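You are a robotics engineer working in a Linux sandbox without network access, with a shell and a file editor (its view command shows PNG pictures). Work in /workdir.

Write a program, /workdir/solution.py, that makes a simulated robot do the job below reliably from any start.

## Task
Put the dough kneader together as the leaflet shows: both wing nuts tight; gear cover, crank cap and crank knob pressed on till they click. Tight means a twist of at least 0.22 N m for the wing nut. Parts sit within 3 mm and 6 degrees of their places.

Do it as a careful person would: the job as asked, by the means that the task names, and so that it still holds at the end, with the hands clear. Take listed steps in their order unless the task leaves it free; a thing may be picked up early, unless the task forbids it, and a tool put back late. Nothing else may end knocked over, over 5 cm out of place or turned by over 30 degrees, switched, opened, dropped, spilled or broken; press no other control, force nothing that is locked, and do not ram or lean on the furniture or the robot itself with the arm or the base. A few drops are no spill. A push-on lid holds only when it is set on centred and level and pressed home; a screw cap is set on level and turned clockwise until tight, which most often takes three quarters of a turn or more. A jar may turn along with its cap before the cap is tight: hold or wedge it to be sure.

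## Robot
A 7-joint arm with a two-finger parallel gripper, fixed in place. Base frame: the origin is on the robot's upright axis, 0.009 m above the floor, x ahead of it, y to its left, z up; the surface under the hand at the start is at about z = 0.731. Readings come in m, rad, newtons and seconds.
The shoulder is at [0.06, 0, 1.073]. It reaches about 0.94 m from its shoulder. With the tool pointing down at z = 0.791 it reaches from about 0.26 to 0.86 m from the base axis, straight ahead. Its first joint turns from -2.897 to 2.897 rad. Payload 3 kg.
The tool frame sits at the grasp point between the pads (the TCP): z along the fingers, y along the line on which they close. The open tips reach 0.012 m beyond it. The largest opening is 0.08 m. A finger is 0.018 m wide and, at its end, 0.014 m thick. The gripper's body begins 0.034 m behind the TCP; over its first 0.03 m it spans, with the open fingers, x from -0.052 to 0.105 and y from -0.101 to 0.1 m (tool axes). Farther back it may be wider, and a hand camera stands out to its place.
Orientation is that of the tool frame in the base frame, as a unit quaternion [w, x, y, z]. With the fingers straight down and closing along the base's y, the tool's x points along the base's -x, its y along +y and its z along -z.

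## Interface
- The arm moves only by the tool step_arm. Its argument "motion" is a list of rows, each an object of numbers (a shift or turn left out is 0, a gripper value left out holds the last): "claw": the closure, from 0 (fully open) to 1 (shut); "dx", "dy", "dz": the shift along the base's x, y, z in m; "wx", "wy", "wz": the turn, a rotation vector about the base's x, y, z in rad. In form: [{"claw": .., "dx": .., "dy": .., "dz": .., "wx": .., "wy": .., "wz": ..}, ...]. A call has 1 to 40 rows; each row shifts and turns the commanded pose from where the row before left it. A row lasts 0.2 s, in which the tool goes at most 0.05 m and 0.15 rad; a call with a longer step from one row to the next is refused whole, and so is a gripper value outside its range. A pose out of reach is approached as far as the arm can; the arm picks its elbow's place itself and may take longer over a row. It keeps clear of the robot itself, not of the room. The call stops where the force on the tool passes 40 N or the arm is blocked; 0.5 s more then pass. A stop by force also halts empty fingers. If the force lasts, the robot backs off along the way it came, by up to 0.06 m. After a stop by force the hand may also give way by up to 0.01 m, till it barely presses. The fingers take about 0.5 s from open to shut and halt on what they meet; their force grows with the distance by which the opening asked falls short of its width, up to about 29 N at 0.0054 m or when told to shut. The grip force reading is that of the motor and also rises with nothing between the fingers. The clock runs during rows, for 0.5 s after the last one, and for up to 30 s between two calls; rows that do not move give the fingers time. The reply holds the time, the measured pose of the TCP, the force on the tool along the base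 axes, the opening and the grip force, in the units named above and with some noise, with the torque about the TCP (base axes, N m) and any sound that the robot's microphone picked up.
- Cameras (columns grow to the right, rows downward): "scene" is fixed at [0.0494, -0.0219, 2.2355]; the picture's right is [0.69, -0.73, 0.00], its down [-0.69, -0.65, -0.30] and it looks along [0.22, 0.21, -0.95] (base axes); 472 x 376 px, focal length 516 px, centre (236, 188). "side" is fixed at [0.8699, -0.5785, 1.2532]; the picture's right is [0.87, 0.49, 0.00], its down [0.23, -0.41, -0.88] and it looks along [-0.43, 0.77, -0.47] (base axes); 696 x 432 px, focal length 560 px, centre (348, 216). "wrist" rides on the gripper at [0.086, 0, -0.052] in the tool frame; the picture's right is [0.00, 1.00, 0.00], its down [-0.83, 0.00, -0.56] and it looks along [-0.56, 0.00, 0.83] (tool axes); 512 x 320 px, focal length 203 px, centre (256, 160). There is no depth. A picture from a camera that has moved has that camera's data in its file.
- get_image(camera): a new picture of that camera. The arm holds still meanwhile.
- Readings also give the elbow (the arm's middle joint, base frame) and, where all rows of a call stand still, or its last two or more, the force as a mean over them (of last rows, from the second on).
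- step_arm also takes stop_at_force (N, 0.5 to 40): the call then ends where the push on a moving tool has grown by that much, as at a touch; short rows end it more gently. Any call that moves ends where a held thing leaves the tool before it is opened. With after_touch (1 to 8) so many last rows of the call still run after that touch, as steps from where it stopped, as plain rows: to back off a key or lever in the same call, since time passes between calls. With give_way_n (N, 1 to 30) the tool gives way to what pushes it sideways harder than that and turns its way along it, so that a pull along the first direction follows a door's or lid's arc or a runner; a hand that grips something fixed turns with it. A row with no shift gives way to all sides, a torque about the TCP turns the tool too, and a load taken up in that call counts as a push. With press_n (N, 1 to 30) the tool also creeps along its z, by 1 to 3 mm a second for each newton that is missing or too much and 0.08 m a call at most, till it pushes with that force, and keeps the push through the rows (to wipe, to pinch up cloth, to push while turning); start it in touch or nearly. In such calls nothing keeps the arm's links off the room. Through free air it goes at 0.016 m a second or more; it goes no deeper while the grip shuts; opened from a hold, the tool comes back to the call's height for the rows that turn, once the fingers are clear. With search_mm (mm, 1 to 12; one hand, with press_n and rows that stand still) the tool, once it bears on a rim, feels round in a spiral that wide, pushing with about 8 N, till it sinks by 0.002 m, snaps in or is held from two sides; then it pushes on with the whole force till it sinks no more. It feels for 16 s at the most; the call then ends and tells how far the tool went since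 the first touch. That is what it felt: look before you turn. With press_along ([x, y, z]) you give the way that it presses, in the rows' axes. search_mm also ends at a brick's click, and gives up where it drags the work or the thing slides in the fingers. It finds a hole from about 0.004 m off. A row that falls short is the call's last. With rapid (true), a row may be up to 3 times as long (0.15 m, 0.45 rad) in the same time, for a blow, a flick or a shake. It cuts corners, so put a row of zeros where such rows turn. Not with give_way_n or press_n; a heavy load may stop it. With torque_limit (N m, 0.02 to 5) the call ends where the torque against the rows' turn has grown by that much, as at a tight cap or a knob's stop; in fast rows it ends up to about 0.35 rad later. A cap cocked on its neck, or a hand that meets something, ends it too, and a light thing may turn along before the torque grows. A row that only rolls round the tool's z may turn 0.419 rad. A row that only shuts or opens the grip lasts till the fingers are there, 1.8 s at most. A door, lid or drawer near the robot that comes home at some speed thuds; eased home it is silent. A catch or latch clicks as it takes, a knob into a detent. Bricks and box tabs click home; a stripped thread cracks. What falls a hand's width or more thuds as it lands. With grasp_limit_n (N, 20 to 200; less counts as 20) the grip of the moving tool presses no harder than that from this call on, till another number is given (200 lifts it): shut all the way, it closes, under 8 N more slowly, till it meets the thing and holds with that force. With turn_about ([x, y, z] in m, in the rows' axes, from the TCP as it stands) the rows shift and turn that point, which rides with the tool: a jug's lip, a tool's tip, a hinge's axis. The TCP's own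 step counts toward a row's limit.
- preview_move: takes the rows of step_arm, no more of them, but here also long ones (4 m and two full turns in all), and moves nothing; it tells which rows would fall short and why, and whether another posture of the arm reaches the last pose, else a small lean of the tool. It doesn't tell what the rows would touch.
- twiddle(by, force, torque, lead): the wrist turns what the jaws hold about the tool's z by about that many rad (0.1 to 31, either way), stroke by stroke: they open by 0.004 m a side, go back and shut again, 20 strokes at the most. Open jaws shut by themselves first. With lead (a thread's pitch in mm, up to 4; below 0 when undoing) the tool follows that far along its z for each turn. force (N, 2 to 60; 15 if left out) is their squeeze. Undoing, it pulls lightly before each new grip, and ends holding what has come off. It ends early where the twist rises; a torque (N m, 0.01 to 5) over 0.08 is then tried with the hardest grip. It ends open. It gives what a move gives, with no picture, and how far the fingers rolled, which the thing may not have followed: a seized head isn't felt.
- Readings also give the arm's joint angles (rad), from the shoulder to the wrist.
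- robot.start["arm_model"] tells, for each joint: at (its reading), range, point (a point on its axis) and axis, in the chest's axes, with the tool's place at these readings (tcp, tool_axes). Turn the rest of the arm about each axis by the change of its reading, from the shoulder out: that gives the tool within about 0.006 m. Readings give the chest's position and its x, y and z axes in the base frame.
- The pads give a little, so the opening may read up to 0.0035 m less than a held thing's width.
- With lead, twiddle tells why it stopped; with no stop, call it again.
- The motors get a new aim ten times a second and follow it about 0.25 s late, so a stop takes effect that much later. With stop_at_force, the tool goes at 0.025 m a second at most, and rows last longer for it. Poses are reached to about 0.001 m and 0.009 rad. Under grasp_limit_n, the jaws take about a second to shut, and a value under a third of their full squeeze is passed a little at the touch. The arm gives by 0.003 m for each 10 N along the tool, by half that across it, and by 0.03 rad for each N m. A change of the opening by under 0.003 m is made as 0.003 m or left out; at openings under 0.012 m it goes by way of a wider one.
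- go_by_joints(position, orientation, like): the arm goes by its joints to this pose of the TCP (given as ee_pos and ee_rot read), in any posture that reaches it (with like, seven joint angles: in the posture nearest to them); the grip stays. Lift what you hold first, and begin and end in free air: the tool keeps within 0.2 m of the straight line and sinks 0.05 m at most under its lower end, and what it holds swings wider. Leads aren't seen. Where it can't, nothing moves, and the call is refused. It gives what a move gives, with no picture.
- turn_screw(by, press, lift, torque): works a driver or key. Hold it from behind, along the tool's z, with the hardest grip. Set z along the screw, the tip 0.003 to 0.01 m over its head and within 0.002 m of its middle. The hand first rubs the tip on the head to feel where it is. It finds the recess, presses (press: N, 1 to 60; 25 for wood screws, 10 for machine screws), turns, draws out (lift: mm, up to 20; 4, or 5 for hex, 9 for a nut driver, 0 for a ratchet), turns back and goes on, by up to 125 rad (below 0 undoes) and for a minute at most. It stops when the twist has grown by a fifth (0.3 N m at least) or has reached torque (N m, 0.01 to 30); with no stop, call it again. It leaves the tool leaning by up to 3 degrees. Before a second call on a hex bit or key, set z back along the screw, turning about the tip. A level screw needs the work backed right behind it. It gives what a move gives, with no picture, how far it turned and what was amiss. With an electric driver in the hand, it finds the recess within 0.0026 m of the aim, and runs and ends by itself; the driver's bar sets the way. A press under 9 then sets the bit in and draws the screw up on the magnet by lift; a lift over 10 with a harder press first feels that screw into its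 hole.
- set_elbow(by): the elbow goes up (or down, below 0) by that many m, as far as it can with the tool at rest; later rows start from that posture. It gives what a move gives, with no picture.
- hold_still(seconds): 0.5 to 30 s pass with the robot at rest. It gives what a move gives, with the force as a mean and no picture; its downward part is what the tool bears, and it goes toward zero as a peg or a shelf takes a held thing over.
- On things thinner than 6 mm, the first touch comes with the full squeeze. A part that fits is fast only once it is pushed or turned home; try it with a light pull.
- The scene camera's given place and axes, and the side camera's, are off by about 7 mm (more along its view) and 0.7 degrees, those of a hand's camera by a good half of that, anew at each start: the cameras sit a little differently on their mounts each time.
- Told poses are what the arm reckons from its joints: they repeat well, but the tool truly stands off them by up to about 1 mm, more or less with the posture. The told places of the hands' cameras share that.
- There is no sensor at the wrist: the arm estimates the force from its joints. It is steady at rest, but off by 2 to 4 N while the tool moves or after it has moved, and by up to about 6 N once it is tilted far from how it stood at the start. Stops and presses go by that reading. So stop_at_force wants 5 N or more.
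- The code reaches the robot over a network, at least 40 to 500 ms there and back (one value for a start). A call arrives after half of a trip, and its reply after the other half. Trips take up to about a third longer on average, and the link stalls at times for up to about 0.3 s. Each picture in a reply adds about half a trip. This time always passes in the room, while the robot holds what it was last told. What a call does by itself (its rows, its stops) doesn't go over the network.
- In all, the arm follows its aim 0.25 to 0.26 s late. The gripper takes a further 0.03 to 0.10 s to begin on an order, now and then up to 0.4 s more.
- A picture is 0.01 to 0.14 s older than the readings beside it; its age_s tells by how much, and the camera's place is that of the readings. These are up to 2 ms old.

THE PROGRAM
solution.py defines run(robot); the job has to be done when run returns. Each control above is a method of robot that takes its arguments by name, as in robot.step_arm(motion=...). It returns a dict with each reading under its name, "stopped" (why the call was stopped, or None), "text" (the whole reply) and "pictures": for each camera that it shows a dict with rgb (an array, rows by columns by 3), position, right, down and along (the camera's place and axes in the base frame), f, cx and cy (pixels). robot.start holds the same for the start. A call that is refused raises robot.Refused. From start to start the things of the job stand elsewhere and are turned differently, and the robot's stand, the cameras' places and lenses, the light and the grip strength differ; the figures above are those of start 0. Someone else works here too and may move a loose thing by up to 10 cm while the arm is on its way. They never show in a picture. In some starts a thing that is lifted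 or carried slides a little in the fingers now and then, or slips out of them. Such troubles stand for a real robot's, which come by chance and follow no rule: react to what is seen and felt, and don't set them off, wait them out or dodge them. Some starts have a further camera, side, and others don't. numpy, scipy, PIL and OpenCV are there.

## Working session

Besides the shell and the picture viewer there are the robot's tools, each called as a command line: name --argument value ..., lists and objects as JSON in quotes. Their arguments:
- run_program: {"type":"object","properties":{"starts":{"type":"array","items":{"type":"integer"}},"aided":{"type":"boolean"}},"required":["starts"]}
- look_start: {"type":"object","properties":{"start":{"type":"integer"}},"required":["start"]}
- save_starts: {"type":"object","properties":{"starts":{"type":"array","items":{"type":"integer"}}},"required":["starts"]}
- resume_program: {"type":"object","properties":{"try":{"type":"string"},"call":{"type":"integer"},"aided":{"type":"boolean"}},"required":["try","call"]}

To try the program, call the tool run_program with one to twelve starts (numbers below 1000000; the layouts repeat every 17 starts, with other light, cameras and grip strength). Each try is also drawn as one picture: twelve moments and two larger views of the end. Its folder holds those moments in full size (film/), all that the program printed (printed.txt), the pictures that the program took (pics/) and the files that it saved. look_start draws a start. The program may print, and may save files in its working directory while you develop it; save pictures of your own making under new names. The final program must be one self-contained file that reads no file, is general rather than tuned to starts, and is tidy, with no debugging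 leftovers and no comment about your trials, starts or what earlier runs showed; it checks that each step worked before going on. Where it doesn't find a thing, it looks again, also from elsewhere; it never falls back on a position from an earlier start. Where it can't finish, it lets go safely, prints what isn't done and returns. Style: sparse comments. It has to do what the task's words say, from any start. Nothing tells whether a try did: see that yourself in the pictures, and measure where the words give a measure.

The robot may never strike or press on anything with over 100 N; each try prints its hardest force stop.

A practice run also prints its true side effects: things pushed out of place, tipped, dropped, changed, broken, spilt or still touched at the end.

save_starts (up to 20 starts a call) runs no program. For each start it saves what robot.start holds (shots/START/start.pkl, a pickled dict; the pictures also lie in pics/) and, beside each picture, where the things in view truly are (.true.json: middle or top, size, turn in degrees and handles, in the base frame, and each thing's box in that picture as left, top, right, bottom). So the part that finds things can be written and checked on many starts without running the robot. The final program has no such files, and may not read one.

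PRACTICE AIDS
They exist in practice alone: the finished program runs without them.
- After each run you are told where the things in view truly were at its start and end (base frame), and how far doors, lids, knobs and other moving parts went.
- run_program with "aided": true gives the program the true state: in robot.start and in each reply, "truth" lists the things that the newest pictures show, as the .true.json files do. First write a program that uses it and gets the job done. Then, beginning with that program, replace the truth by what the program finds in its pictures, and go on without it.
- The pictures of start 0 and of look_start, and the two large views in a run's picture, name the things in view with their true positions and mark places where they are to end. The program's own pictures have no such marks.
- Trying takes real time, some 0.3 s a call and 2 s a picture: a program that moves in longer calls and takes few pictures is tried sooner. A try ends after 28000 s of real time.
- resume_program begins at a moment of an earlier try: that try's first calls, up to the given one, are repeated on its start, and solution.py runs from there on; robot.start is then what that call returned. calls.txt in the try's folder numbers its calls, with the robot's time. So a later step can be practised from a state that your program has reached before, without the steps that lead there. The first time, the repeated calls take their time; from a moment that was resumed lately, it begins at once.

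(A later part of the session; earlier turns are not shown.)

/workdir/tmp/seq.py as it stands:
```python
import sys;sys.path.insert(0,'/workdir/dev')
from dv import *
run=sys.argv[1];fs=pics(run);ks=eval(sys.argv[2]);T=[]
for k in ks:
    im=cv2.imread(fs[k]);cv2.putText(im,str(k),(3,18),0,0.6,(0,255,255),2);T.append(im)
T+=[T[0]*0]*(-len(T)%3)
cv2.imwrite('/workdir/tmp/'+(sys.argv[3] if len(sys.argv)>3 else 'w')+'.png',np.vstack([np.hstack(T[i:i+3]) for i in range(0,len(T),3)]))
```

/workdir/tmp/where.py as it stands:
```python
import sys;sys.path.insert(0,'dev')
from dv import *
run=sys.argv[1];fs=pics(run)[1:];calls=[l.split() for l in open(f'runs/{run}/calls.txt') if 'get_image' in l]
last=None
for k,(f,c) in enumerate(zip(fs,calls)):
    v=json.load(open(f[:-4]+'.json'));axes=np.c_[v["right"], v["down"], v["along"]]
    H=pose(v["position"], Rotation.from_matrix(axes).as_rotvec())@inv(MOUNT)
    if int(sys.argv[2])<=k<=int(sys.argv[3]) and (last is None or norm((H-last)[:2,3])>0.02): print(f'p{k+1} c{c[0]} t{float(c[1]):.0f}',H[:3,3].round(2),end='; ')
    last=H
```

View /workdir/tmp/w.png

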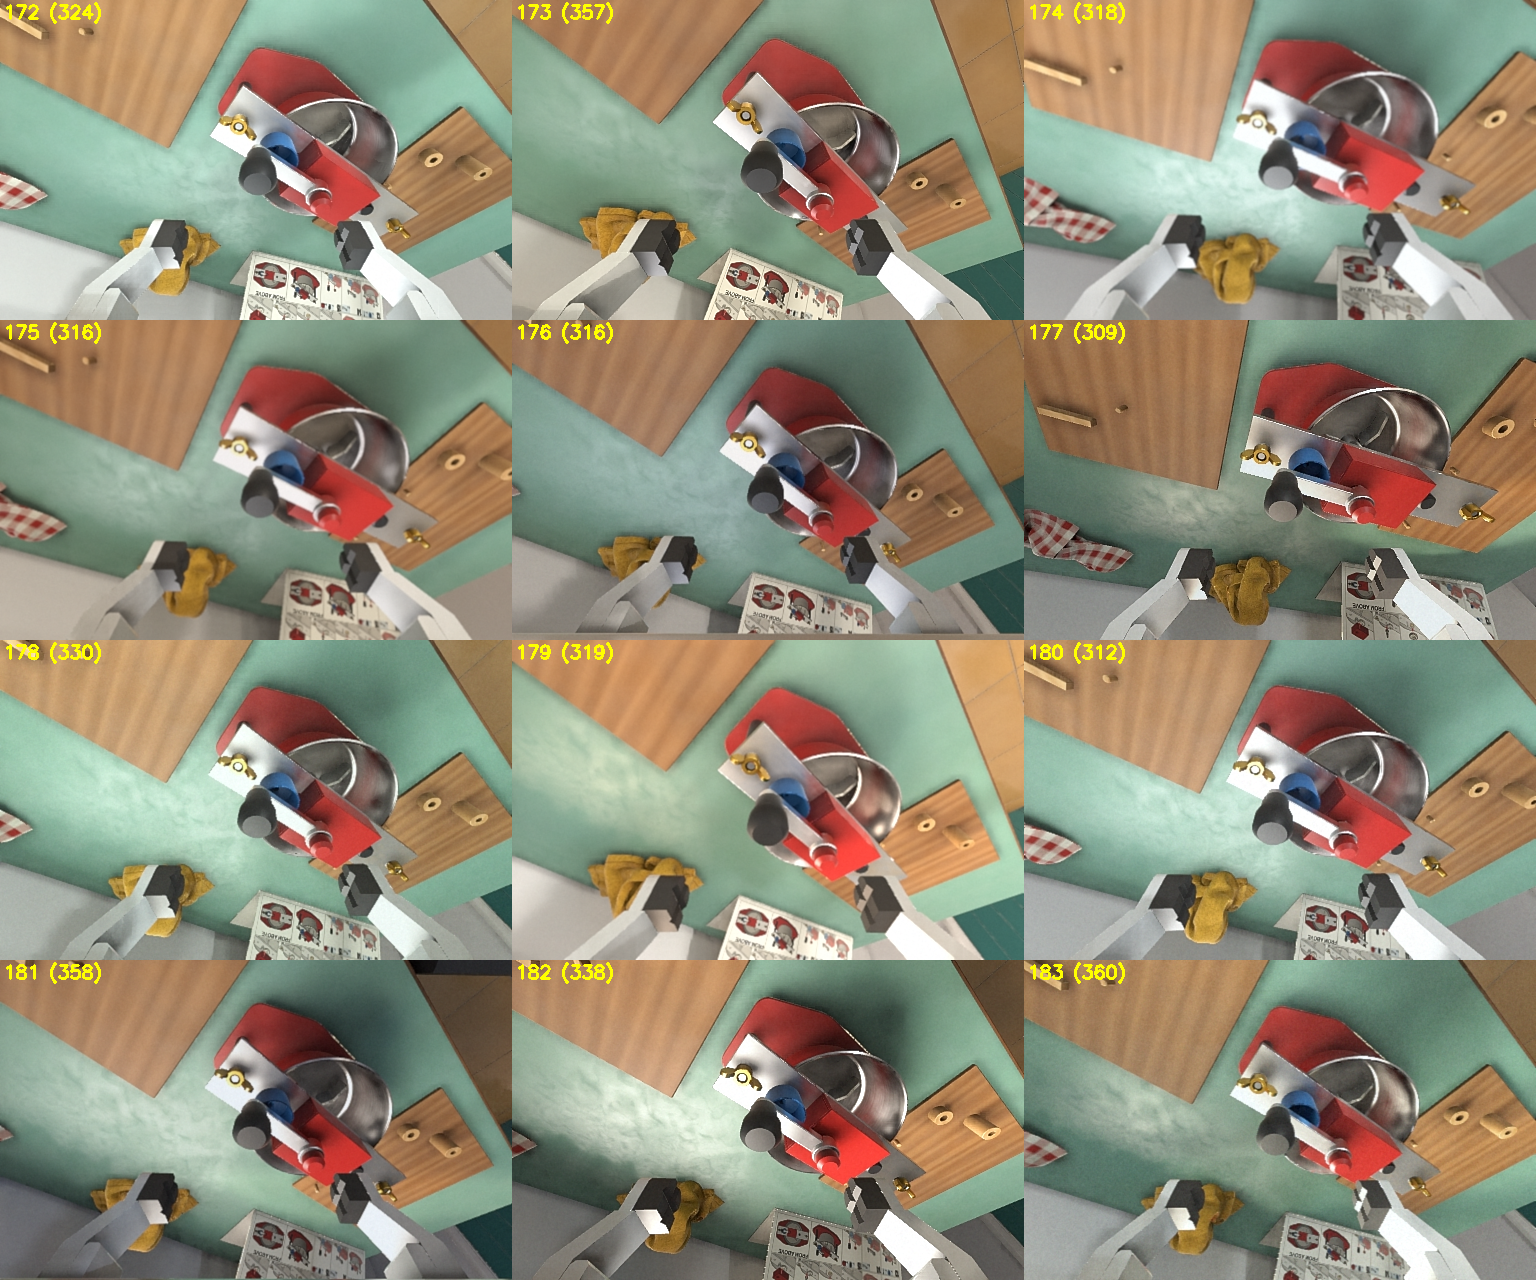

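run_program --starts '[184,185,186,187,188,189,190,191,192,193,194,195]'

```text
start 184: the program ran to its end; ended at 1904 s after 967 calls; force stops 0; side effects: none; picture: runs/066_start184/film.png
truly, at the start (base frame, m): kneader base middle [0.242, 0.408, 0.821], turned -30.0 degrees; kneader bowl middle [-0.009, 0.661, 0.803], turned -32.0 degrees; drive shaft middle [0.07, 0.524, 0.823], turned -32.0 degrees; dough blade middle [-0.183, 0.519, 0.783], turned -140.0 degrees; pillar sleeve middle [0.139, 0.634, 0.81], turned -32.0 degrees; pillar sleeve middle [0.104, 0.579, 0.81], turned -32.0 degrees; kneader bridge middle [0.578, 0.214, 0.784], turned 58.0 degrees; post washer middle [0.352, 0.201, 0.766], turned -32.0 degrees; post washer middle [0.399, 0.172, 0.766], turned -32.0 degrees; brass bush middle [0.513, 0.243, 0.766], turned -32.0 degrees; large gear middle [0.662, 0.187, 0.759], turned 59.0 degrees; steel pinion middle [0.458, 0.158, 0.786], turned -122.0 degrees; kneader crank middle [0.469, 0.341, 0.771], turned -32.0 degrees; breaker rod middle [-0.043, 0.465, 0.798], turned -32.0 degrees; water dripper middle [0.102, 0.306, 0.772], turned -74.0 degrees; wing nut middle [0.228, 0.265, 0.759], turned 139.0 degrees
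truly, at the end (base frame, m): kneader base middle [0.242, 0.407, 0.821], turned -30.0 degrees; kneader bowl middle [0.242, 0.408, 0.815], turned -76.0 degrees; drive shaft middle [0.242, 0.408, 0.845], turned -31.0 degrees; dough blade middle [0.231, 0.408, 0.809], turned -152.0 degrees; pillar sleeve middle [0.345, 0.347, 0.822], turned -42.0 degrees; pillar sleeve middle [0.138, 0.466, 0.822], turned -32.0 degrees; kneader bridge middle [0.241, 0.407, 0.889], turned -30.0 degrees; post washer middle [0.345, 0.347, 0.883], turned 50.0 degrees; post washer middle [0.138, 0.467, 0.883], turned 59.0 degrees; brass bush middle [0.242, 0.407, 0.883], turned 24.0 degrees; large gear middle [0.242, 0.408, 0.9], turned 148.0 degrees; steel pinion middle [0.27, 0.39, 0.911], turned -29.0 degrees; kneader crank middle [0.298, 0.375, 0.931], turned -29.0 degrees; breaker rod middle [0.193, 0.435, 0.858], turned -22.0 degrees; water dripper middle [0.306, 0.369, 0.889], turned 7.0 degrees; wing nut middle [0.138, 0.467, 0.893], turned 152.0 degrees
The kneader is put together.

start 185: the program ran to its end; ended at 3498 s after 1597 calls; force stops 0; side effects: none; picture: runs/066_start185/film.png
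truly, at the start (base frame, m): kneader base middle [0.486, -0.056, 0.818], turned -93.0 degrees; kneader bowl middle [0.582, 0.389, 0.799], turned 120.0 degrees; drive shaft middle [0.482, 0.149, 0.82], turned -93.0 degrees; dough blade middle [0.391, 0.31, 0.78], turned -93.0 degrees; pillar sleeve middle [0.612, 0.142, 0.807], turned -93.0 degrees; pillar sleeve middle [0.547, 0.146, 0.807], turned -93.0 degrees; kneader bridge middle [0.454, -0.445, 0.781], turned -3.0 degrees; post washer middle [0.334, -0.253, 0.764], turned -93.0 degrees; post washer middle [0.331, -0.308, 0.764], turned -93.0 degrees; brass bush middle [0.448, -0.375, 0.763], turned -93.0 degrees; large gear middle [0.697, -0.375, 0.756], turned 111.0 degrees; steel pinion middle [0.512, -0.252, 0.783], turned 83.0 degrees; kneader crank middle [0.345, 0.0, 0.76], turned 26.0 degrees; breaker rod middle [0.376, 0.22, 0.795], turned -93.0 degrees; water dripper middle [0.315, 0.116, 0.769], turned 106.0 degrees; wing nut middle [0.319, -0.073, 0.756], turned 158.0 degrees
truly, at the end (base frame, m): kneader base middle [0.486, -0.056, 0.818], turned -93.0 degrees; kneader bowl middle [0.486, -0.056, 0.812], turned 162.0 degrees; drive shaft middle [0.487, -0.057, 0.842], turned -153.0 degrees; dough blade middle [0.481, -0.065, 0.806], turned -94.0 degrees; pillar sleeve middle [0.493, 0.063, 0.819], turned -90.0 degrees; pillar sleeve middle [0.479, -0.177, 0.819], turned -73.0 degrees; kneader bridge middle [0.486, -0.057, 0.886], turned -93.0 degrees; post washer middle [0.493, 0.063, 0.88], turned -174.0 degrees; post washer middle [0.479, -0.176, 0.88], turned -175.0 degrees; brass bush middle [0.487, -0.057, 0.88], turned -91.0 degrees; large gear middle [0.487, -0.057, 0.897], turned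 86.0 degrees; steel pinion middle [0.485, -0.09, 0.908], turned 88.0 degrees; kneader crank middle [0.744, -0.256, 0.756], turned 0.0 degrees; breaker rod middle [0.49, -0.001, 0.855], turned -80.0 degrees; water dripper middle [0.483, -0.134, 0.886], turned -40.0 degrees; wing nut middle [0.479, -0.176, 0.89], turned -92.0 degrees
Setback: the part slipped out of the fingers.
Setback: the part slipped out of the fingers.
Setback: the crank can't be taken as it lies.
Setback: the part slipped out of the fingers.
Setback: the crank has moved.
Setback: the crank can't be taken as it lies.
Setback: the part slipped out of the fingers.
Setback: the crank can't be taken as it lies.
Setback: the crank can't be taken as it lies.
Stopped: the crank could not be fitted.
Not fitted: crank, knob, cap

start 186: the program ran to its end; ended at 2081 s after 978 calls; force stops 0; side effects: none; picture: runs/066_start186/film.png
truly, at the start (base frame, m): kneader base middle [0.359, -0.315, 0.805], turned -120.0 degrees; kneader bowl middle [0.598, 0.007, 0.787], turned 45.0 degrees; drive shaft middle [0.466, -0.135, 0.806], turned -121.0 degrees; dough blade middle [0.45, 0.138, 0.764], turned 110.0 degrees; pillar sleeve middle [0.577, -0.202, 0.794], turned -121.0 degrees; pillar sleeve middle [0.521, -0.168, 0.794], turned -121.0 degrees; kneader bridge middle [0.163, -0.647, 0.768], turned -31.0 degrees; post washer middle [0.147, -0.421, 0.75], turned -121.0 degrees; post washer middle [0.118, -0.468, 0.75], turned -121.0 degrees; brass bush middle [0.19, -0.582, 0.749], turned -121.0 degrees; large gear middle [0.415, -0.687, 0.742], turned 59.0 degrees; steel pinion middle [0.106, -0.76, 0.762], turned 164.0 degrees; kneader crank middle [0.288, -0.536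, 0.755], turned -121.0 degrees; breaker rod middle [0.405, -0.022, 0.782], turned -121.0 degrees; water dripper middle [0.194, -0.233, 0.755], turned -146.0 degrees; wing nut middle [0.227, -0.298, 0.742], turned -139.0 degrees
truly, at the end (base frame, m): kneader base middle [0.358, -0.314, 0.805], turned -120.0 degrees; kneader bowl middle [0.359, -0.314, 0.799], turned 70.0 degrees; drive shaft middle [0.359, -0.314, 0.828], turned 180.0 degrees; dough blade middle [0.368, -0.319, 0.792], turned 0.0 degrees; pillar sleeve middle [0.299, -0.419, 0.806], turned 158.0 degrees; pillar sleeve middle [0.418, -0.21, 0.806], turned -98.0 degrees; kneader bridge middle [0.359, -0.315, 0.873], turned -120.0 degrees; post washer middle [0.417, -0.21, 0.867], turned -32.0 degrees; post washer middle [0.299, -0.419, 0.867], turned 147.0 degrees; brass bush middle [0.359, -0.315, 0.866], turned -65.0 degrees; large gear middle [0.359, -0.314, 0.883], turned 60.0 degrees; steel pinion middle [0.342, -0.344, 0.895], turned -120.0 degrees; kneader crank middle [0.326, -0.371, 0.914], turned -120.0 degrees; breaker rod middle [0.387, -0.266, 0.842], turned -82.0 degrees; water dripper middle [0.321, -0.38, 0.872], turned 127.0 degrees; wing nut middle [0.299, -0.419, 0.877], turned 69.0 degrees
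The kneader is put together.

start 187: the program ran to its end; ended at 1953 s after 1017 calls; force stops 0; side effects: none; picture: runs/066_start187/film.png
truly, at the start (base frame, m): kneader base middle [0.422, 0.288, 0.82], turned -45.0 degrees; kneader bowl middle [0.219, 0.653, 0.802], turned 132.0 degrees; drive shaft middle [0.286, 0.436, 0.822], turned -49.0 degrees; dough blade middle [0.028, 0.505, 0.782], turned 132.0 degrees; pillar sleeve middle [0.384, 0.521, 0.81], turned -49.0 degrees; pillar sleeve middle [0.335, 0.479, 0.81], turned -49.0 degrees; kneader bridge middle [0.677, -0.012, 0.784], turned 41.0 degrees; post washer middle [0.458, 0.044, 0.766], turned -49.0 degrees; post washer middle [0.494, 0.002, 0.766], turned -49.0 degrees; brass bush middle [0.624, 0.035, 0.765], turned -49.0 degrees; large gear middle [0.84, 0.206, 0.758], turned -123.0 degrees; steel pinion middle [0.587, 0.143, 0.786], turned -78.0 degrees; kneader crank middle [0.355, 0.117, 0.763], turned 136.0 degrees; breaker rod middle [0.16, 0.414, 0.798], turned -49.0 degrees; water dripper middle [0.105, 0.458, 0.779], turned 4.0 degrees; wing nut middle [0.498, -0.075, 0.76], turned 22.0 degrees
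truly, at the end (base frame, m): kneader base middle [0.422, 0.288, 0.82], turned -45.0 degrees; kneader bowl middle [0.423, 0.288, 0.814], turned 90.0 degrees; drive shaft middle [0.422, 0.288, 0.844], turned -111.0 degrees; dough blade middle [0.43, 0.295, 0.808], turned 69.0 degrees; pillar sleeve middle [0.506, 0.202, 0.822], turned -51.0 degrees; pillar sleeve middle [0.338, 0.374, 0.822], turned -18.0 degrees; kneader bridge middle [0.422, 0.288, 0.889], turned -45.0 degrees; post washer middle [0.338, 0.374, 0.883], turned -144.0 degrees; post washer middle [0.506, 0.203, 0.883], turned -133.0 degrees; brass bush middle [0.422, 0.288, 0.882], turned -117.0 degrees; large gear middle [0.422, 0.288, 0.899], turned -111.0 degrees; steel pinion middle [0.446, 0.264, 0.911], turned -45.0 degrees; kneader crank middle [0.468, 0.242, 0.93], turned -45.0 degrees; breaker rod middle [0.384, 0.328, 0.858], turned -18.0 degrees; water dripper middle [0.476, 0.234, 0.888], turned 44.0 degrees; wing nut middle [0.337, 0.373, 0.893], turned -35.0 degrees
Setback: the fingers missed the part.
The kneader is put together.

start 188: the program ran to its end; ended at 1916 s after 947 calls; force stops 0; side effects: none; picture: runs/066_start188/film.png
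truly, at the start (base frame, m): kneader base middle [0.467, 0.201, 0.811], turned -58.0 degrees; kneader bowl middle [0.338, 0.583, 0.793], turned -82.0 degrees; drive shaft middle [0.357, 0.37, 0.813], turned -60.0 degrees; dough blade middle [0.14, 0.511, 0.77], turned 70.0 degrees; pillar sleeve middle [0.469, 0.435, 0.8], turned -60.0 degrees; pillar sleeve middle [0.413, 0.403, 0.8], turned -60.0 degrees; kneader bridge middle [0.661, -0.142, 0.774], turned 30.0 degrees; post washer middle [0.456, -0.047, 0.757], turned -60.0 degrees; post washer middle [0.483, -0.095, 0.757], turned -60.0 degrees; brass bush middle [0.617, -0.086, 0.756], turned -60.0 degrees; large gear middle [0.834, 0.057, 0.749], turned 147.0 degrees; steel pinion middle [0.655, -0.005, 0.776], turned 17.0 degrees; kneader crank middle [0.401, -0.002, 0.753], turned 66.0 degrees; breaker rod middle [0.229, 0.37, 0.788], turned -60.0 degrees; water dripper middle [0.297, 0.206, 0.762], turned -156.0 degrees; wing nut middle [0.368, 0.079, 0.749], turned 139.0 degrees
truly, at the end (base frame, m): kneader base middle [0.466, 0.201, 0.811], turned -58.0 degrees; kneader bowl middle [0.467, 0.201, 0.805], turned -91.0 degrees; drive shaft middle [0.466, 0.201, 0.835], turned -118.0 degrees; dough blade middle [0.475, 0.207, 0.799], turned 62.0 degrees; pillar sleeve middle [0.531, 0.099, 0.812], turned -44.0 degrees; pillar sleeve middle [0.402, 0.302, 0.812], turned -30.0 degrees; kneader bridge middle [0.467, 0.201, 0.879], turned -57.0 degrees; brass bush middle [0.467, 0.201, 0.873], turned -125.0 degrees; large gear middle [0.466, 0.201, 0.89], turned 122.0 degrees; steel pinion middle [0.485, 0.172, 0.902], turned 123.0 degrees; kneader crank middle [0.501, 0.146, 0.921], turned -57.0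 degrees; breaker rod middle [0.436, 0.248, 0.848], turned -42.0 degrees; water dripper middle [0.508, 0.138, 0.879], turned -50.0 degrees; wing nut middle [0.531, 0.099, 0.883], turned -43.0 degrees; wing nut middle [0.402, 0.302, 0.883], turned -48.0 degrees; gear cover middle [0.472, 0.192, 0.888], turned -57.0 degrees
The kneader is put together.

start 189: the program ran to its end; ended at 1952 s after 958 calls; force stops 0; side effects: none; picture: runs/066_start189/film.png
truly, at the start (base frame, m): kneader base middle [0.403, 0.407, 0.806], turned -40.0 degrees; kneader bowl middle [0.128, 0.721, 0.788], turned 144.0 degrees; drive shaft middle [0.241, 0.529, 0.808], turned -39.0 degrees; dough blade middle [-0.003, 0.589, 0.767], turned 158.0 degrees; pillar sleeve middle [0.323, 0.63, 0.795], turned -39.0 degrees; pillar sleeve middle [0.282, 0.579, 0.795], turned -39.0 degrees; kneader bridge middle [0.705, 0.157, 0.769], turned 51.0 degrees; post washer middle [0.48, 0.173, 0.751], turned -39.0 degrees; post washer middle [0.522, 0.138, 0.751], turned -39.0 degrees; brass bush middle [0.645, 0.193, 0.75], turned -39.0 degrees; large gear middle [0.726, 0.301, 0.751], turned -39.0 degrees; steel pinion middle [0.804, 0.372, 0.763], turned -171.0 degrees; kneader crank middle [0.416, 0.207, 0.748], turned 46.0 degrees; breaker rod middle [0.121, 0.485, 0.783], turned -39.0 degrees; water dripper middle [0.098, 0.421, 0.757], turned 68.0 degrees; wing nut middle [0.239, 0.375, 0.744], turned -35.0 degrees
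truly, at the end (base frame, m): kneader base middle [0.403, 0.406, 0.806], turned -40.0 degrees; kneader bowl middle [0.403, 0.407, 0.8], turned 103.0 degrees; drive shaft middle [0.403, 0.407, 0.83], turned -100.0 degrees; dough blade middle [0.41, 0.416, 0.793], turned 81.0 degrees; pillar sleeve middle [0.494, 0.329, 0.807], turned -33.0 degrees; pillar sleeve middle [0.312, 0.484, 0.807], turned -2.0 degrees; kneader bridge middle [0.402, 0.407, 0.874], turned -40.0 degrees; post washer middle [0.311, 0.484, 0.868], turned 54.0 degrees; post washer middle [0.494, 0.329, 0.868], turned -125.0 degrees; brass bush middle [0.403, 0.407, 0.867], turned 36.0 degrees; large gear middle [0.403, 0.407, 0.884], turned -41.0 degrees; steel pinion middle [0.428, 0.385, 0.896], turned -40.0 degrees; kneader crank middle [0.452, 0.364, 0.915], turned -40.0 degrees; breaker rod middle [0.359, 0.443, 0.843], turned -19.0 degrees; water dripper middle [0.461, 0.359, 0.874], turned -180.0 degrees; wing nut middle [0.311, 0.484, 0.878], turned -28.0 degrees
The kneader is put together.

start 190: the program ran to its end; ended at 1837 s after 997 calls; force stops 0; side effects: none; picture: runs/066_start190/film.png
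truly, at the start (base frame, m): kneader base middle [0.439, 0.463, 0.812], turned -48.0 degrees; kneader bowl middle [0.269, 0.769, 0.794], turned -50.0 degrees; drive shaft middle [0.302, 0.614, 0.814], turned -50.0 degrees; dough blade middle [0.11, 0.7, 0.774], turned -16.0 degrees; pillar sleeve middle [0.401, 0.697, 0.801], turned -50.0 degrees; pillar sleeve middle [0.352, 0.655, 0.801], turned -50.0 degrees; kneader bridge middle [0.691, 0.161, 0.775], turned 40.0 degrees; post washer middle [0.472, 0.22, 0.757], turned -50.0 degrees; post washer middle [0.507, 0.177, 0.757], turned -50.0 degrees; brass bush middle [0.638, 0.209, 0.757], turned -50.0 degrees; large gear middle [0.676, 0.281, 0.758], turned 173.0 degrees; steel pinion middle [0.528, 0.084, 0.769], turned -70.0 degrees; kneader crank middle [0.361, 0.339, 0.754], turned -38.0 degrees; breaker rod middle [0.176, 0.592, 0.789], turned -50.0 degrees; water dripper middle [0.236, 0.463, 0.763], turned 23.0 degrees; wing nut middle [0.303, 0.406, 0.75], turned 58.0 degrees
truly, at the end (base frame, m): kneader base middle [0.439, 0.463, 0.812], turned -48.0 degrees; kneader bowl middle [0.44, 0.463, 0.806], turned -63.0 degrees; drive shaft middle [0.44, 0.464, 0.836], turned -51.0 degrees; dough blade middle [0.441, 0.454, 0.8], turned -53.0 degrees; pillar sleeve middle [0.358, 0.552, 0.813], turned -44.0 degrees; pillar sleeve middle [0.52, 0.374, 0.813], turned -67.0 degrees; kneader bridge middle [0.439, 0.463, 0.88], turned -48.0 degrees; brass bush middle [0.439, 0.464, 0.874], turned -109.0 degrees; large gear middle [0.439, 0.464, 0.891], turned 131.0 degrees; steel pinion middle [0.461, 0.438, 0.902], turned -47.0 degrees; kneader crank middle [0.482, 0.415, 0.922], turned -47.0 degrees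; breaker rod middle [0.402, 0.504, 0.849], turned -40.0 degrees; water dripper middle [0.49, 0.408, 0.88], turned 115.0 degrees; wing nut middle [0.519, 0.374, 0.884], turned 142.0 degrees; wing nut middle [0.358, 0.552, 0.884], turned -40.0 degrees; gear cover middle [0.446, 0.455, 0.889], turned -48.0 degrees
Setback: something is in the way of the fingers.
The kneader is put together.

start 191: the program ran to its end; ended at 2029 s after 997 calls; force stops 0; side effects: none; picture: runs/066_start191/film.png
truly, at the start (base frame, m): kneader base middle [0.506, 0.173, 0.803], turned -59.0 degrees; kneader bowl middle [0.349, 0.558, 0.785], turned -122.0 degrees; drive shaft middle [0.382, 0.343, 0.805], turned -57.0 degrees; dough blade middle [0.227, 0.413, 0.764], turned -141.0 degrees; pillar sleeve middle [0.491, 0.414, 0.792], turned -57.0 degrees; pillar sleeve middle [0.436, 0.379, 0.792], turned -57.0 degrees; kneader bridge middle [0.71, -0.153, 0.766], turned 33.0 degrees; post washer middle [0.5, -0.069, 0.748], turned -57.0 degrees; post washer middle [0.53, -0.115, 0.748], turned -57.0 degrees; brass bush middle [0.664, -0.099, 0.747], turned -57.0 degrees; large gear middle [0.559, -0.06, 0.748], turned 55.0 degrees; steel pinion middle [0.428, -0.032, 0.76], turned -106.0 degrees; kneader crank middle [0.665, 0.008, 0.753], turned -57.0 degrees; breaker rod middle [0.254, 0.338, 0.78], turned -57.0 degrees; water dripper middle [0.38, 0.075, 0.754], turned 105.0 degrees; wing nut middle [0.623, -0.13, 0.749], turned -19.0 degrees
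truly, at the end (base frame, m): kneader base middle [0.506, 0.173, 0.803], turned -60.0 degrees; kneader bowl middle [0.507, 0.174, 0.797], turned -166.0 degrees; drive shaft middle [0.507, 0.173, 0.827], turned -119.0 degrees; dough blade middle [0.497, 0.178, 0.79], turned -178.0 degrees; pillar sleeve middle [0.567, 0.069, 0.804], turned -60.0 degrees; pillar sleeve middle [0.446, 0.276, 0.804], turned -47.0 degrees; kneader bridge middle [0.506, 0.173, 0.871], turned -59.0 degrees; brass bush middle [0.506, 0.173, 0.864], turned -2.0 degrees; large gear middle [0.507, 0.173, 0.881], turned 121.0 degrees; steel pinion middle [0.524, 0.144, 0.893], turned -61.0 degrees; kneader crank middle [0.539, 0.117, 0.912], turned -61.0 degrees; breaker rod middle [0.478, 0.221, 0.84], turned -39.0 degrees; water dripper middle [0.545, 0.108, 0.871], turned -173.0 degrees; wing nut middle [0.567, 0.069, 0.875], turned 127.0 degrees; wing nut middle [0.445, 0.276, 0.875], turned 119.0 degrees; gear cover middle [0.511, 0.164, 0.88], turned -59.0 degrees
The kneader is put together.

start 192: the program ran to its end; ended at 1820 s after 955 calls; force stops 0; side effects: none; picture: runs/066_start192/film.png
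truly, at the start (base frame, m): kneader base middle [0.38, 0.414, 0.819], turned -32.0 degrees; kneader bowl middle [0.118, 0.646, 0.801], turned -32.0 degrees; drive shaft middle [0.198, 0.509, 0.821], turned -32.0 degrees; dough blade middle [-0.02, 0.497, 0.781], turned -117.0 degrees; pillar sleeve middle [0.266, 0.619, 0.809], turned -32.0 degrees; pillar sleeve middle [0.232, 0.564, 0.809], turned -32.0 degrees; kneader bridge middle [0.707, 0.2, 0.783], turned 58.0 degrees; post washer middle [0.481, 0.187, 0.765], turned -32.0 degrees; post washer middle [0.528, 0.158, 0.765], turned -32.0 degrees; brass bush middle [0.642, 0.229, 0.764], turned -32.0 degrees; large gear middle [0.8, 0.427, 0.757], turned 179.0 degrees; steel pinion middle [0.611, 0.156, 0.785], turned 136.0 degrees; kneader crank middle [0.61, 0.331, 0.77], turned 148.0 degrees; breaker rod middle [0.085, 0.449, 0.797], turned -32.0 degrees; water dripper middle [0.217, 0.372, 0.77], turned 156.0 degrees; wing nut middle [0.412, 0.23, 0.757], turned 108.0 degrees
truly, at the end (base frame, m): kneader base middle [0.38, 0.414, 0.819], turned -32.0 degrees; kneader bowl middle [0.381, 0.415, 0.813], turned -72.0 degrees; drive shaft middle [0.381, 0.415, 0.843], turned -90.0 degrees; dough blade middle [0.37, 0.415, 0.807], turned -151.0 degrees; pillar sleeve middle [0.483, 0.351, 0.821], turned -18.0 degrees; pillar sleeve middle [0.279, 0.477, 0.821], turned -15.0 degrees; kneader bridge middle [0.381, 0.414, 0.888], turned -32.0 degrees; brass bush middle [0.381, 0.415, 0.881], turned 36.0 degrees; large gear middle [0.38, 0.415, 0.898], turned -31.0 degrees; steel pinion middle [0.409, 0.397, 0.91], turned -32.0 degrees; kneader crank middle [0.436, 0.38, 0.929], turned -32.0 degrees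; breaker rod middle [0.333, 0.444, 0.857], turned -3.0 degrees; water dripper middle [0.445, 0.375, 0.887], turned -104.0 degrees; wing nut middle [0.278, 0.477, 0.892], turned 163.0 degrees; wing nut middle [0.482, 0.35, 0.892], turned -20.0 degrees; gear cover middle [0.39, 0.409, 0.897], turned -32.0 degrees
Setback: the gear has moved.
The kneader is put together.

start 193: the program ran to its end; ended at 1978 s after 1008 calls; force stops 1, the hardest at 40 N; side effects: none; picture: runs/066_start193/film.png
truly, at the start (base frame, m): kneader base middle [0.523, 0.383, 0.812], turned -55.0 degrees; kneader bowl middle [0.381, 0.764, 0.794], turned -132.0 degrees; drive shaft middle [0.42, 0.547, 0.813], turned -56.0 degrees; dough blade middle [0.188, 0.694, 0.77], turned 59.0 degrees; pillar sleeve middle [0.529, 0.619, 0.801], turned -56.0 degrees; pillar sleeve middle [0.474, 0.583, 0.801], turned -56.0 degrees; kneader bridge middle [0.754, 0.054, 0.775], turned 34.0 degrees; post washer middle [0.543, 0.137, 0.757], turned -56.0 degrees; post washer middle [0.574, 0.091, 0.757], turned -56.0 degrees; brass bush middle [0.707, 0.107, 0.756], turned -56.0 degrees; large gear middle [0.904, 0.219, 0.749], turned 140.0 degrees; steel pinion middle [0.758, 0.147, 0.777], turned -56.0 degrees; kneader crank middle [0.448, 0.233, 0.754], turned 163.0 degrees; breaker rod middle [0.293, 0.541, 0.789], turned -56.0 degrees; water dripper middle [0.38, 0.352, 0.762], turned 151.0 degrees; wing nut middle [0.813, -0.046, 0.75], turned 173.0 degrees
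truly, at the end (base frame, m): kneader base middle [0.523, 0.383, 0.812], turned -55.0 degrees; kneader bowl middle [0.524, 0.384, 0.806], turned -159.0 degrees; drive shaft middle [0.524, 0.384, 0.835], turned -54.0 degrees; dough blade middle [0.532, 0.391, 0.799], turned 65.0 degrees; pillar sleeve middle [0.454, 0.481, 0.813], turned -47.0 degrees; pillar sleeve middle [0.592, 0.284, 0.813], turned -66.0 degrees; kneader bridge middle [0.523, 0.383, 0.88], turned -55.0 degrees; post washer middle [0.454, 0.481, 0.874], turned 44.0 degrees; post washer middle [0.592, 0.285, 0.874], turned 31.0 degrees; brass bush middle [0.523, 0.384, 0.873], turned 13.0 degrees; large gear middle [0.524, 0.384, 0.89], turned -57.0 degrees; steel pinion middle [0.542, 0.356, 0.902], turned -54.0 degrees; kneader crank middle [0.56, 0.33, 0.921], turned -54.0 degrees; breaker rod middle [0.491, 0.429, 0.849], turned -43.0 degrees; water dripper middle [0.566, 0.322, 0.879], turned -89.0 degrees; wing nut middle [0.592, 0.285, 0.884], turned -46.0 degrees
The kneader is put together.

start 194: the program ran to its end; ended at 1855 s after 1002 calls; force stops 0; side effects: none; picture: runs/066_start194/film.png
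truly, at the start (base frame, m): kneader base middle [0.429, -0.207, 0.806], turned -102.0 degrees; kneader bowl middle [0.598, 0.164, 0.788], turned 67.0 degrees; drive shaft middle [0.47, -0.007, 0.808], turned -103.0 degrees; dough blade middle [0.382, 0.185, 0.768], turned 13.0 degrees; pillar sleeve middle [0.597, -0.036, 0.796], turned -103.0 degrees; pillar sleeve middle [0.533, -0.021, 0.796], turned -103.0 degrees; kneader bridge middle [0.341, -0.588, 0.77], turned -13.0 degrees; post washer middle [0.256, -0.378, 0.752], turned -103.0 degrees; post washer middle [0.244, -0.432, 0.752], turned -103.0 degrees; brass bush middle [0.347, -0.517, 0.751], turned -103.0 degrees; large gear middle [0.48, -0.543, 0.752], turned -103.0 degrees; steel pinion middle [0.635, -0.558, 0.764], turned 69.0 degrees; kneader crank middle [0.61, -0.612, 0.749], turned -12.0 degrees; breaker rod middle [0.378, 0.081, 0.784], turned -103.0 degrees; water dripper middle [0.292, 0.037, 0.757], turned 174.0 degrees; wing nut middle [0.28, -0.169, 0.744], turned -178.0 degrees
truly, at the end (base frame, m): kneader base middle [0.428, -0.207, 0.806], turned -102.0 degrees; kneader bowl middle [0.428, -0.208, 0.8], turned -73.0 degrees; drive shaft middle [0.428, -0.207, 0.83], turned -163.0 degrees; dough blade middle [0.438, -0.209, 0.794], turned 17.0 degrees; pillar sleeve middle [0.402, -0.324, 0.808], turned 170.0 degrees; pillar sleeve middle [0.453, -0.089, 0.808], turned -90.0 degrees; kneader bridge middle [0.429, -0.207, 0.875], turned -102.0 degrees; post washer middle [0.454, -0.09, 0.869], turned 163.0 degrees; post washer middle [0.403, -0.324, 0.869], turned -8.0 degrees; brass bush middle [0.429, -0.207, 0.868], turned -28.0 degrees; large gear middle [0.428, -0.207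, 0.885], turned -102.0 degrees; steel pinion middle [0.422, -0.239, 0.897], turned 77.0 degrees; kneader crank middle [0.415, -0.27, 0.916], turned -102.0 degrees; breaker rod middle [0.441, -0.151, 0.844], turned -72.0 degrees; water dripper middle [0.413, -0.281, 0.874], turned 83.0 degrees; wing nut middle [0.454, -0.09, 0.879], turned -97.0 degrees
Setback: the part slipped out of the fingers.
The kneader is put together.

start 195: the program ran to its end; ended at 2120 s after 1055 calls; force stops 0; side effects: none; picture: runs/066_start195/film.png
truly, at the start (base frame, m): kneader base middle [0.377, 0.405, 0.811], turned -39.0 degrees; kneader bowl middle [0.157, 0.677, 0.793], turned -41.0 degrees; drive shaft middle [0.214, 0.529, 0.813], turned -41.0 degrees; dough blade middle [0.022, 0.529, 0.772], turned -129.0 degrees; pillar sleeve middle [0.299, 0.628, 0.8], turned -41.0 degrees; pillar sleeve middle [0.256, 0.578, 0.8], turned -41.0 degrees; kneader bridge middle [0.668, 0.145, 0.774], turned 49.0 degrees; post washer middle [0.443, 0.167, 0.756], turned -41.0 degrees; post washer middle [0.485, 0.131, 0.756], turned -41.0 degrees; brass bush middle [0.609, 0.183, 0.755], turned -41.0 degrees; large gear middle [0.781, 0.447, 0.748], turned 16.0 degrees; steel pinion middle [0.378, 0.147, 0.768], turned 147.0 degrees; kneader crank middle [0.58, 0.287, 0.761], turned -41.0 degrees; breaker rod middle [0.093, 0.488, 0.788], turned -41.0 degrees; water dripper middle [0.347, 0.236, 0.762], turned 165.0 degrees; wing nut middle [0.523, 0.108, 0.757], turned 104.0 degrees
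truly, at the end (base frame, m): kneader base middle [0.377, 0.405, 0.811], turned -40.0 degrees; kneader bowl middle [0.378, 0.404, 0.805], turned -78.0 degrees; drive shaft middle [0.378, 0.404, 0.835], turned -99.0 degrees; dough blade middle [0.367, 0.405, 0.798], turned -160.0 degrees; pillar sleeve middle [0.469, 0.328, 0.812], turned -33.0 degrees; pillar sleeve middle [0.284, 0.481, 0.812], turned -24.0 degrees; kneader bridge middle [0.378, 0.405, 0.879], turned -40.0 degrees; post washer middle [0.284, 0.481, 0.873], turned 47.0 degrees; post washer middle [0.469, 0.328, 0.873], turned 50.0 degrees; brass bush middle [0.378, 0.404, 0.873], turned -27.0 degrees; large gear middle [0.377, 0.404, 0.89], turned 142.0 degrees; steel pinion middle [0.403, 0.383, 0.901], turned 140.0 degrees; kneader crank middle [0.427, 0.363, 0.92], turned -40.0 degrees; breaker rod middle [0.334, 0.44, 0.848], turned -25.0 degrees; water dripper middle [0.436, 0.357, 0.879], turned -122.0 degrees; wing nut middle [0.284, 0.481, 0.883], turned 150.0 degrees
Setback: the part slipped out of the fingers.
Setback: the part slipped out of the fingers.
The kneader is put together.
```

```bash
cd /workdir && ls runs/066_start185/pics/*wrist.png | wc -l && python3 tmp/where.py 066_start185 262 372
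```

```text
507
p264 c849 t1685 [ 0.49 -0.    0.99]; p270 c869 t1720 [ 0.48 -0.09  0.98]; p273 c875 t1733 [ 0.7  -0.12  0.82]; p276 c882 t1752 [ 0.67 -0.12  0.8 ]; p278 c892 t1771 [ 0.48 -0.09  0.98]; p281 c901 t1786 [ 0.72 -0.14  1.01]; p282 c903 t1788 [ 0.67 -0.04  1.  ]; p283 c905 t1790 [ 0.56 -0.11  1.  ]; p284 c907 t1792 [ 0.63 -0.22  1.  ]; p285 c909 t1826 [ 0.75 -0.15  0.83]; p289 c921 t1854 [ 0.78 -0.16  0.82]; p290 c929 t1876 [ 0.74 -0.27  0.87]; p293 c936 t1892 [ 0.72 -0.3   0.83]; p296 c945 t1913 [ 0.71 -0.32  0.81]; p297 c949 t1920 [ 0.72 -0.31  0.83]; p298 c956 t1943 [ 0.71 -0.07  0.87]; p304 c969 t1976 [ 0.71 -0.11  0.8 ]; p306 c977 t1994 [ 0.48 -0.09  0.98]; p309 c986 t2009 [ 0.72 -0.11  1.01]; p310 c988 t2011 [ 0.67 -0.01  1.  ]; p311 c990 t2013 [ 0.57 -0.08  1.  ]; p312 c992 t2015 [ 0.65 -0.19  1.  ]; p313 c994 t2049 [ 0.64 -0.09  0.89]; p316 c1002 t2071 [ 0.66 -0.07  0.8 ]; p317 c1006 t2078 [ 0.64 -0.09  0.82]; p318 c1013 t2100 [ 0.74 -0.27  0.84]; p347 c1112 t2328 [ 0.48 -0.09  0.98]; p350 c1119 t2342 [ 0.74 -0.27  0.83]; p355 c1134 t2376 [ 0.48 -0.09  0.98]; p358 c1143 t2392 [ 0.71 -0.26  1.03]; p359 c1145 t2394 [ 0.72 -0.17  1.01]; p360 c1147 t2396 [ 0.66 -0.24  1.  ]; p361 c1149 t2398 [ 0.66 -0.33  1.01]; p362 c1151 t2434 [ 0.75 -0.31  0.82]; p366 c1159 t2456 [ 0.48 -0.09  0.98]; p369 c1166 t2471 [ 0.75 -0.32  0.82]; p373 c1183 t2516 [ 0.74 -0.27  0.83]; 
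```

```bash
cd /workdir && python3 tmp/seq.py 066_start185 "[314,317,319,321,322,324,326,327,329,331,332,334]"
```

```text
(no output)
```

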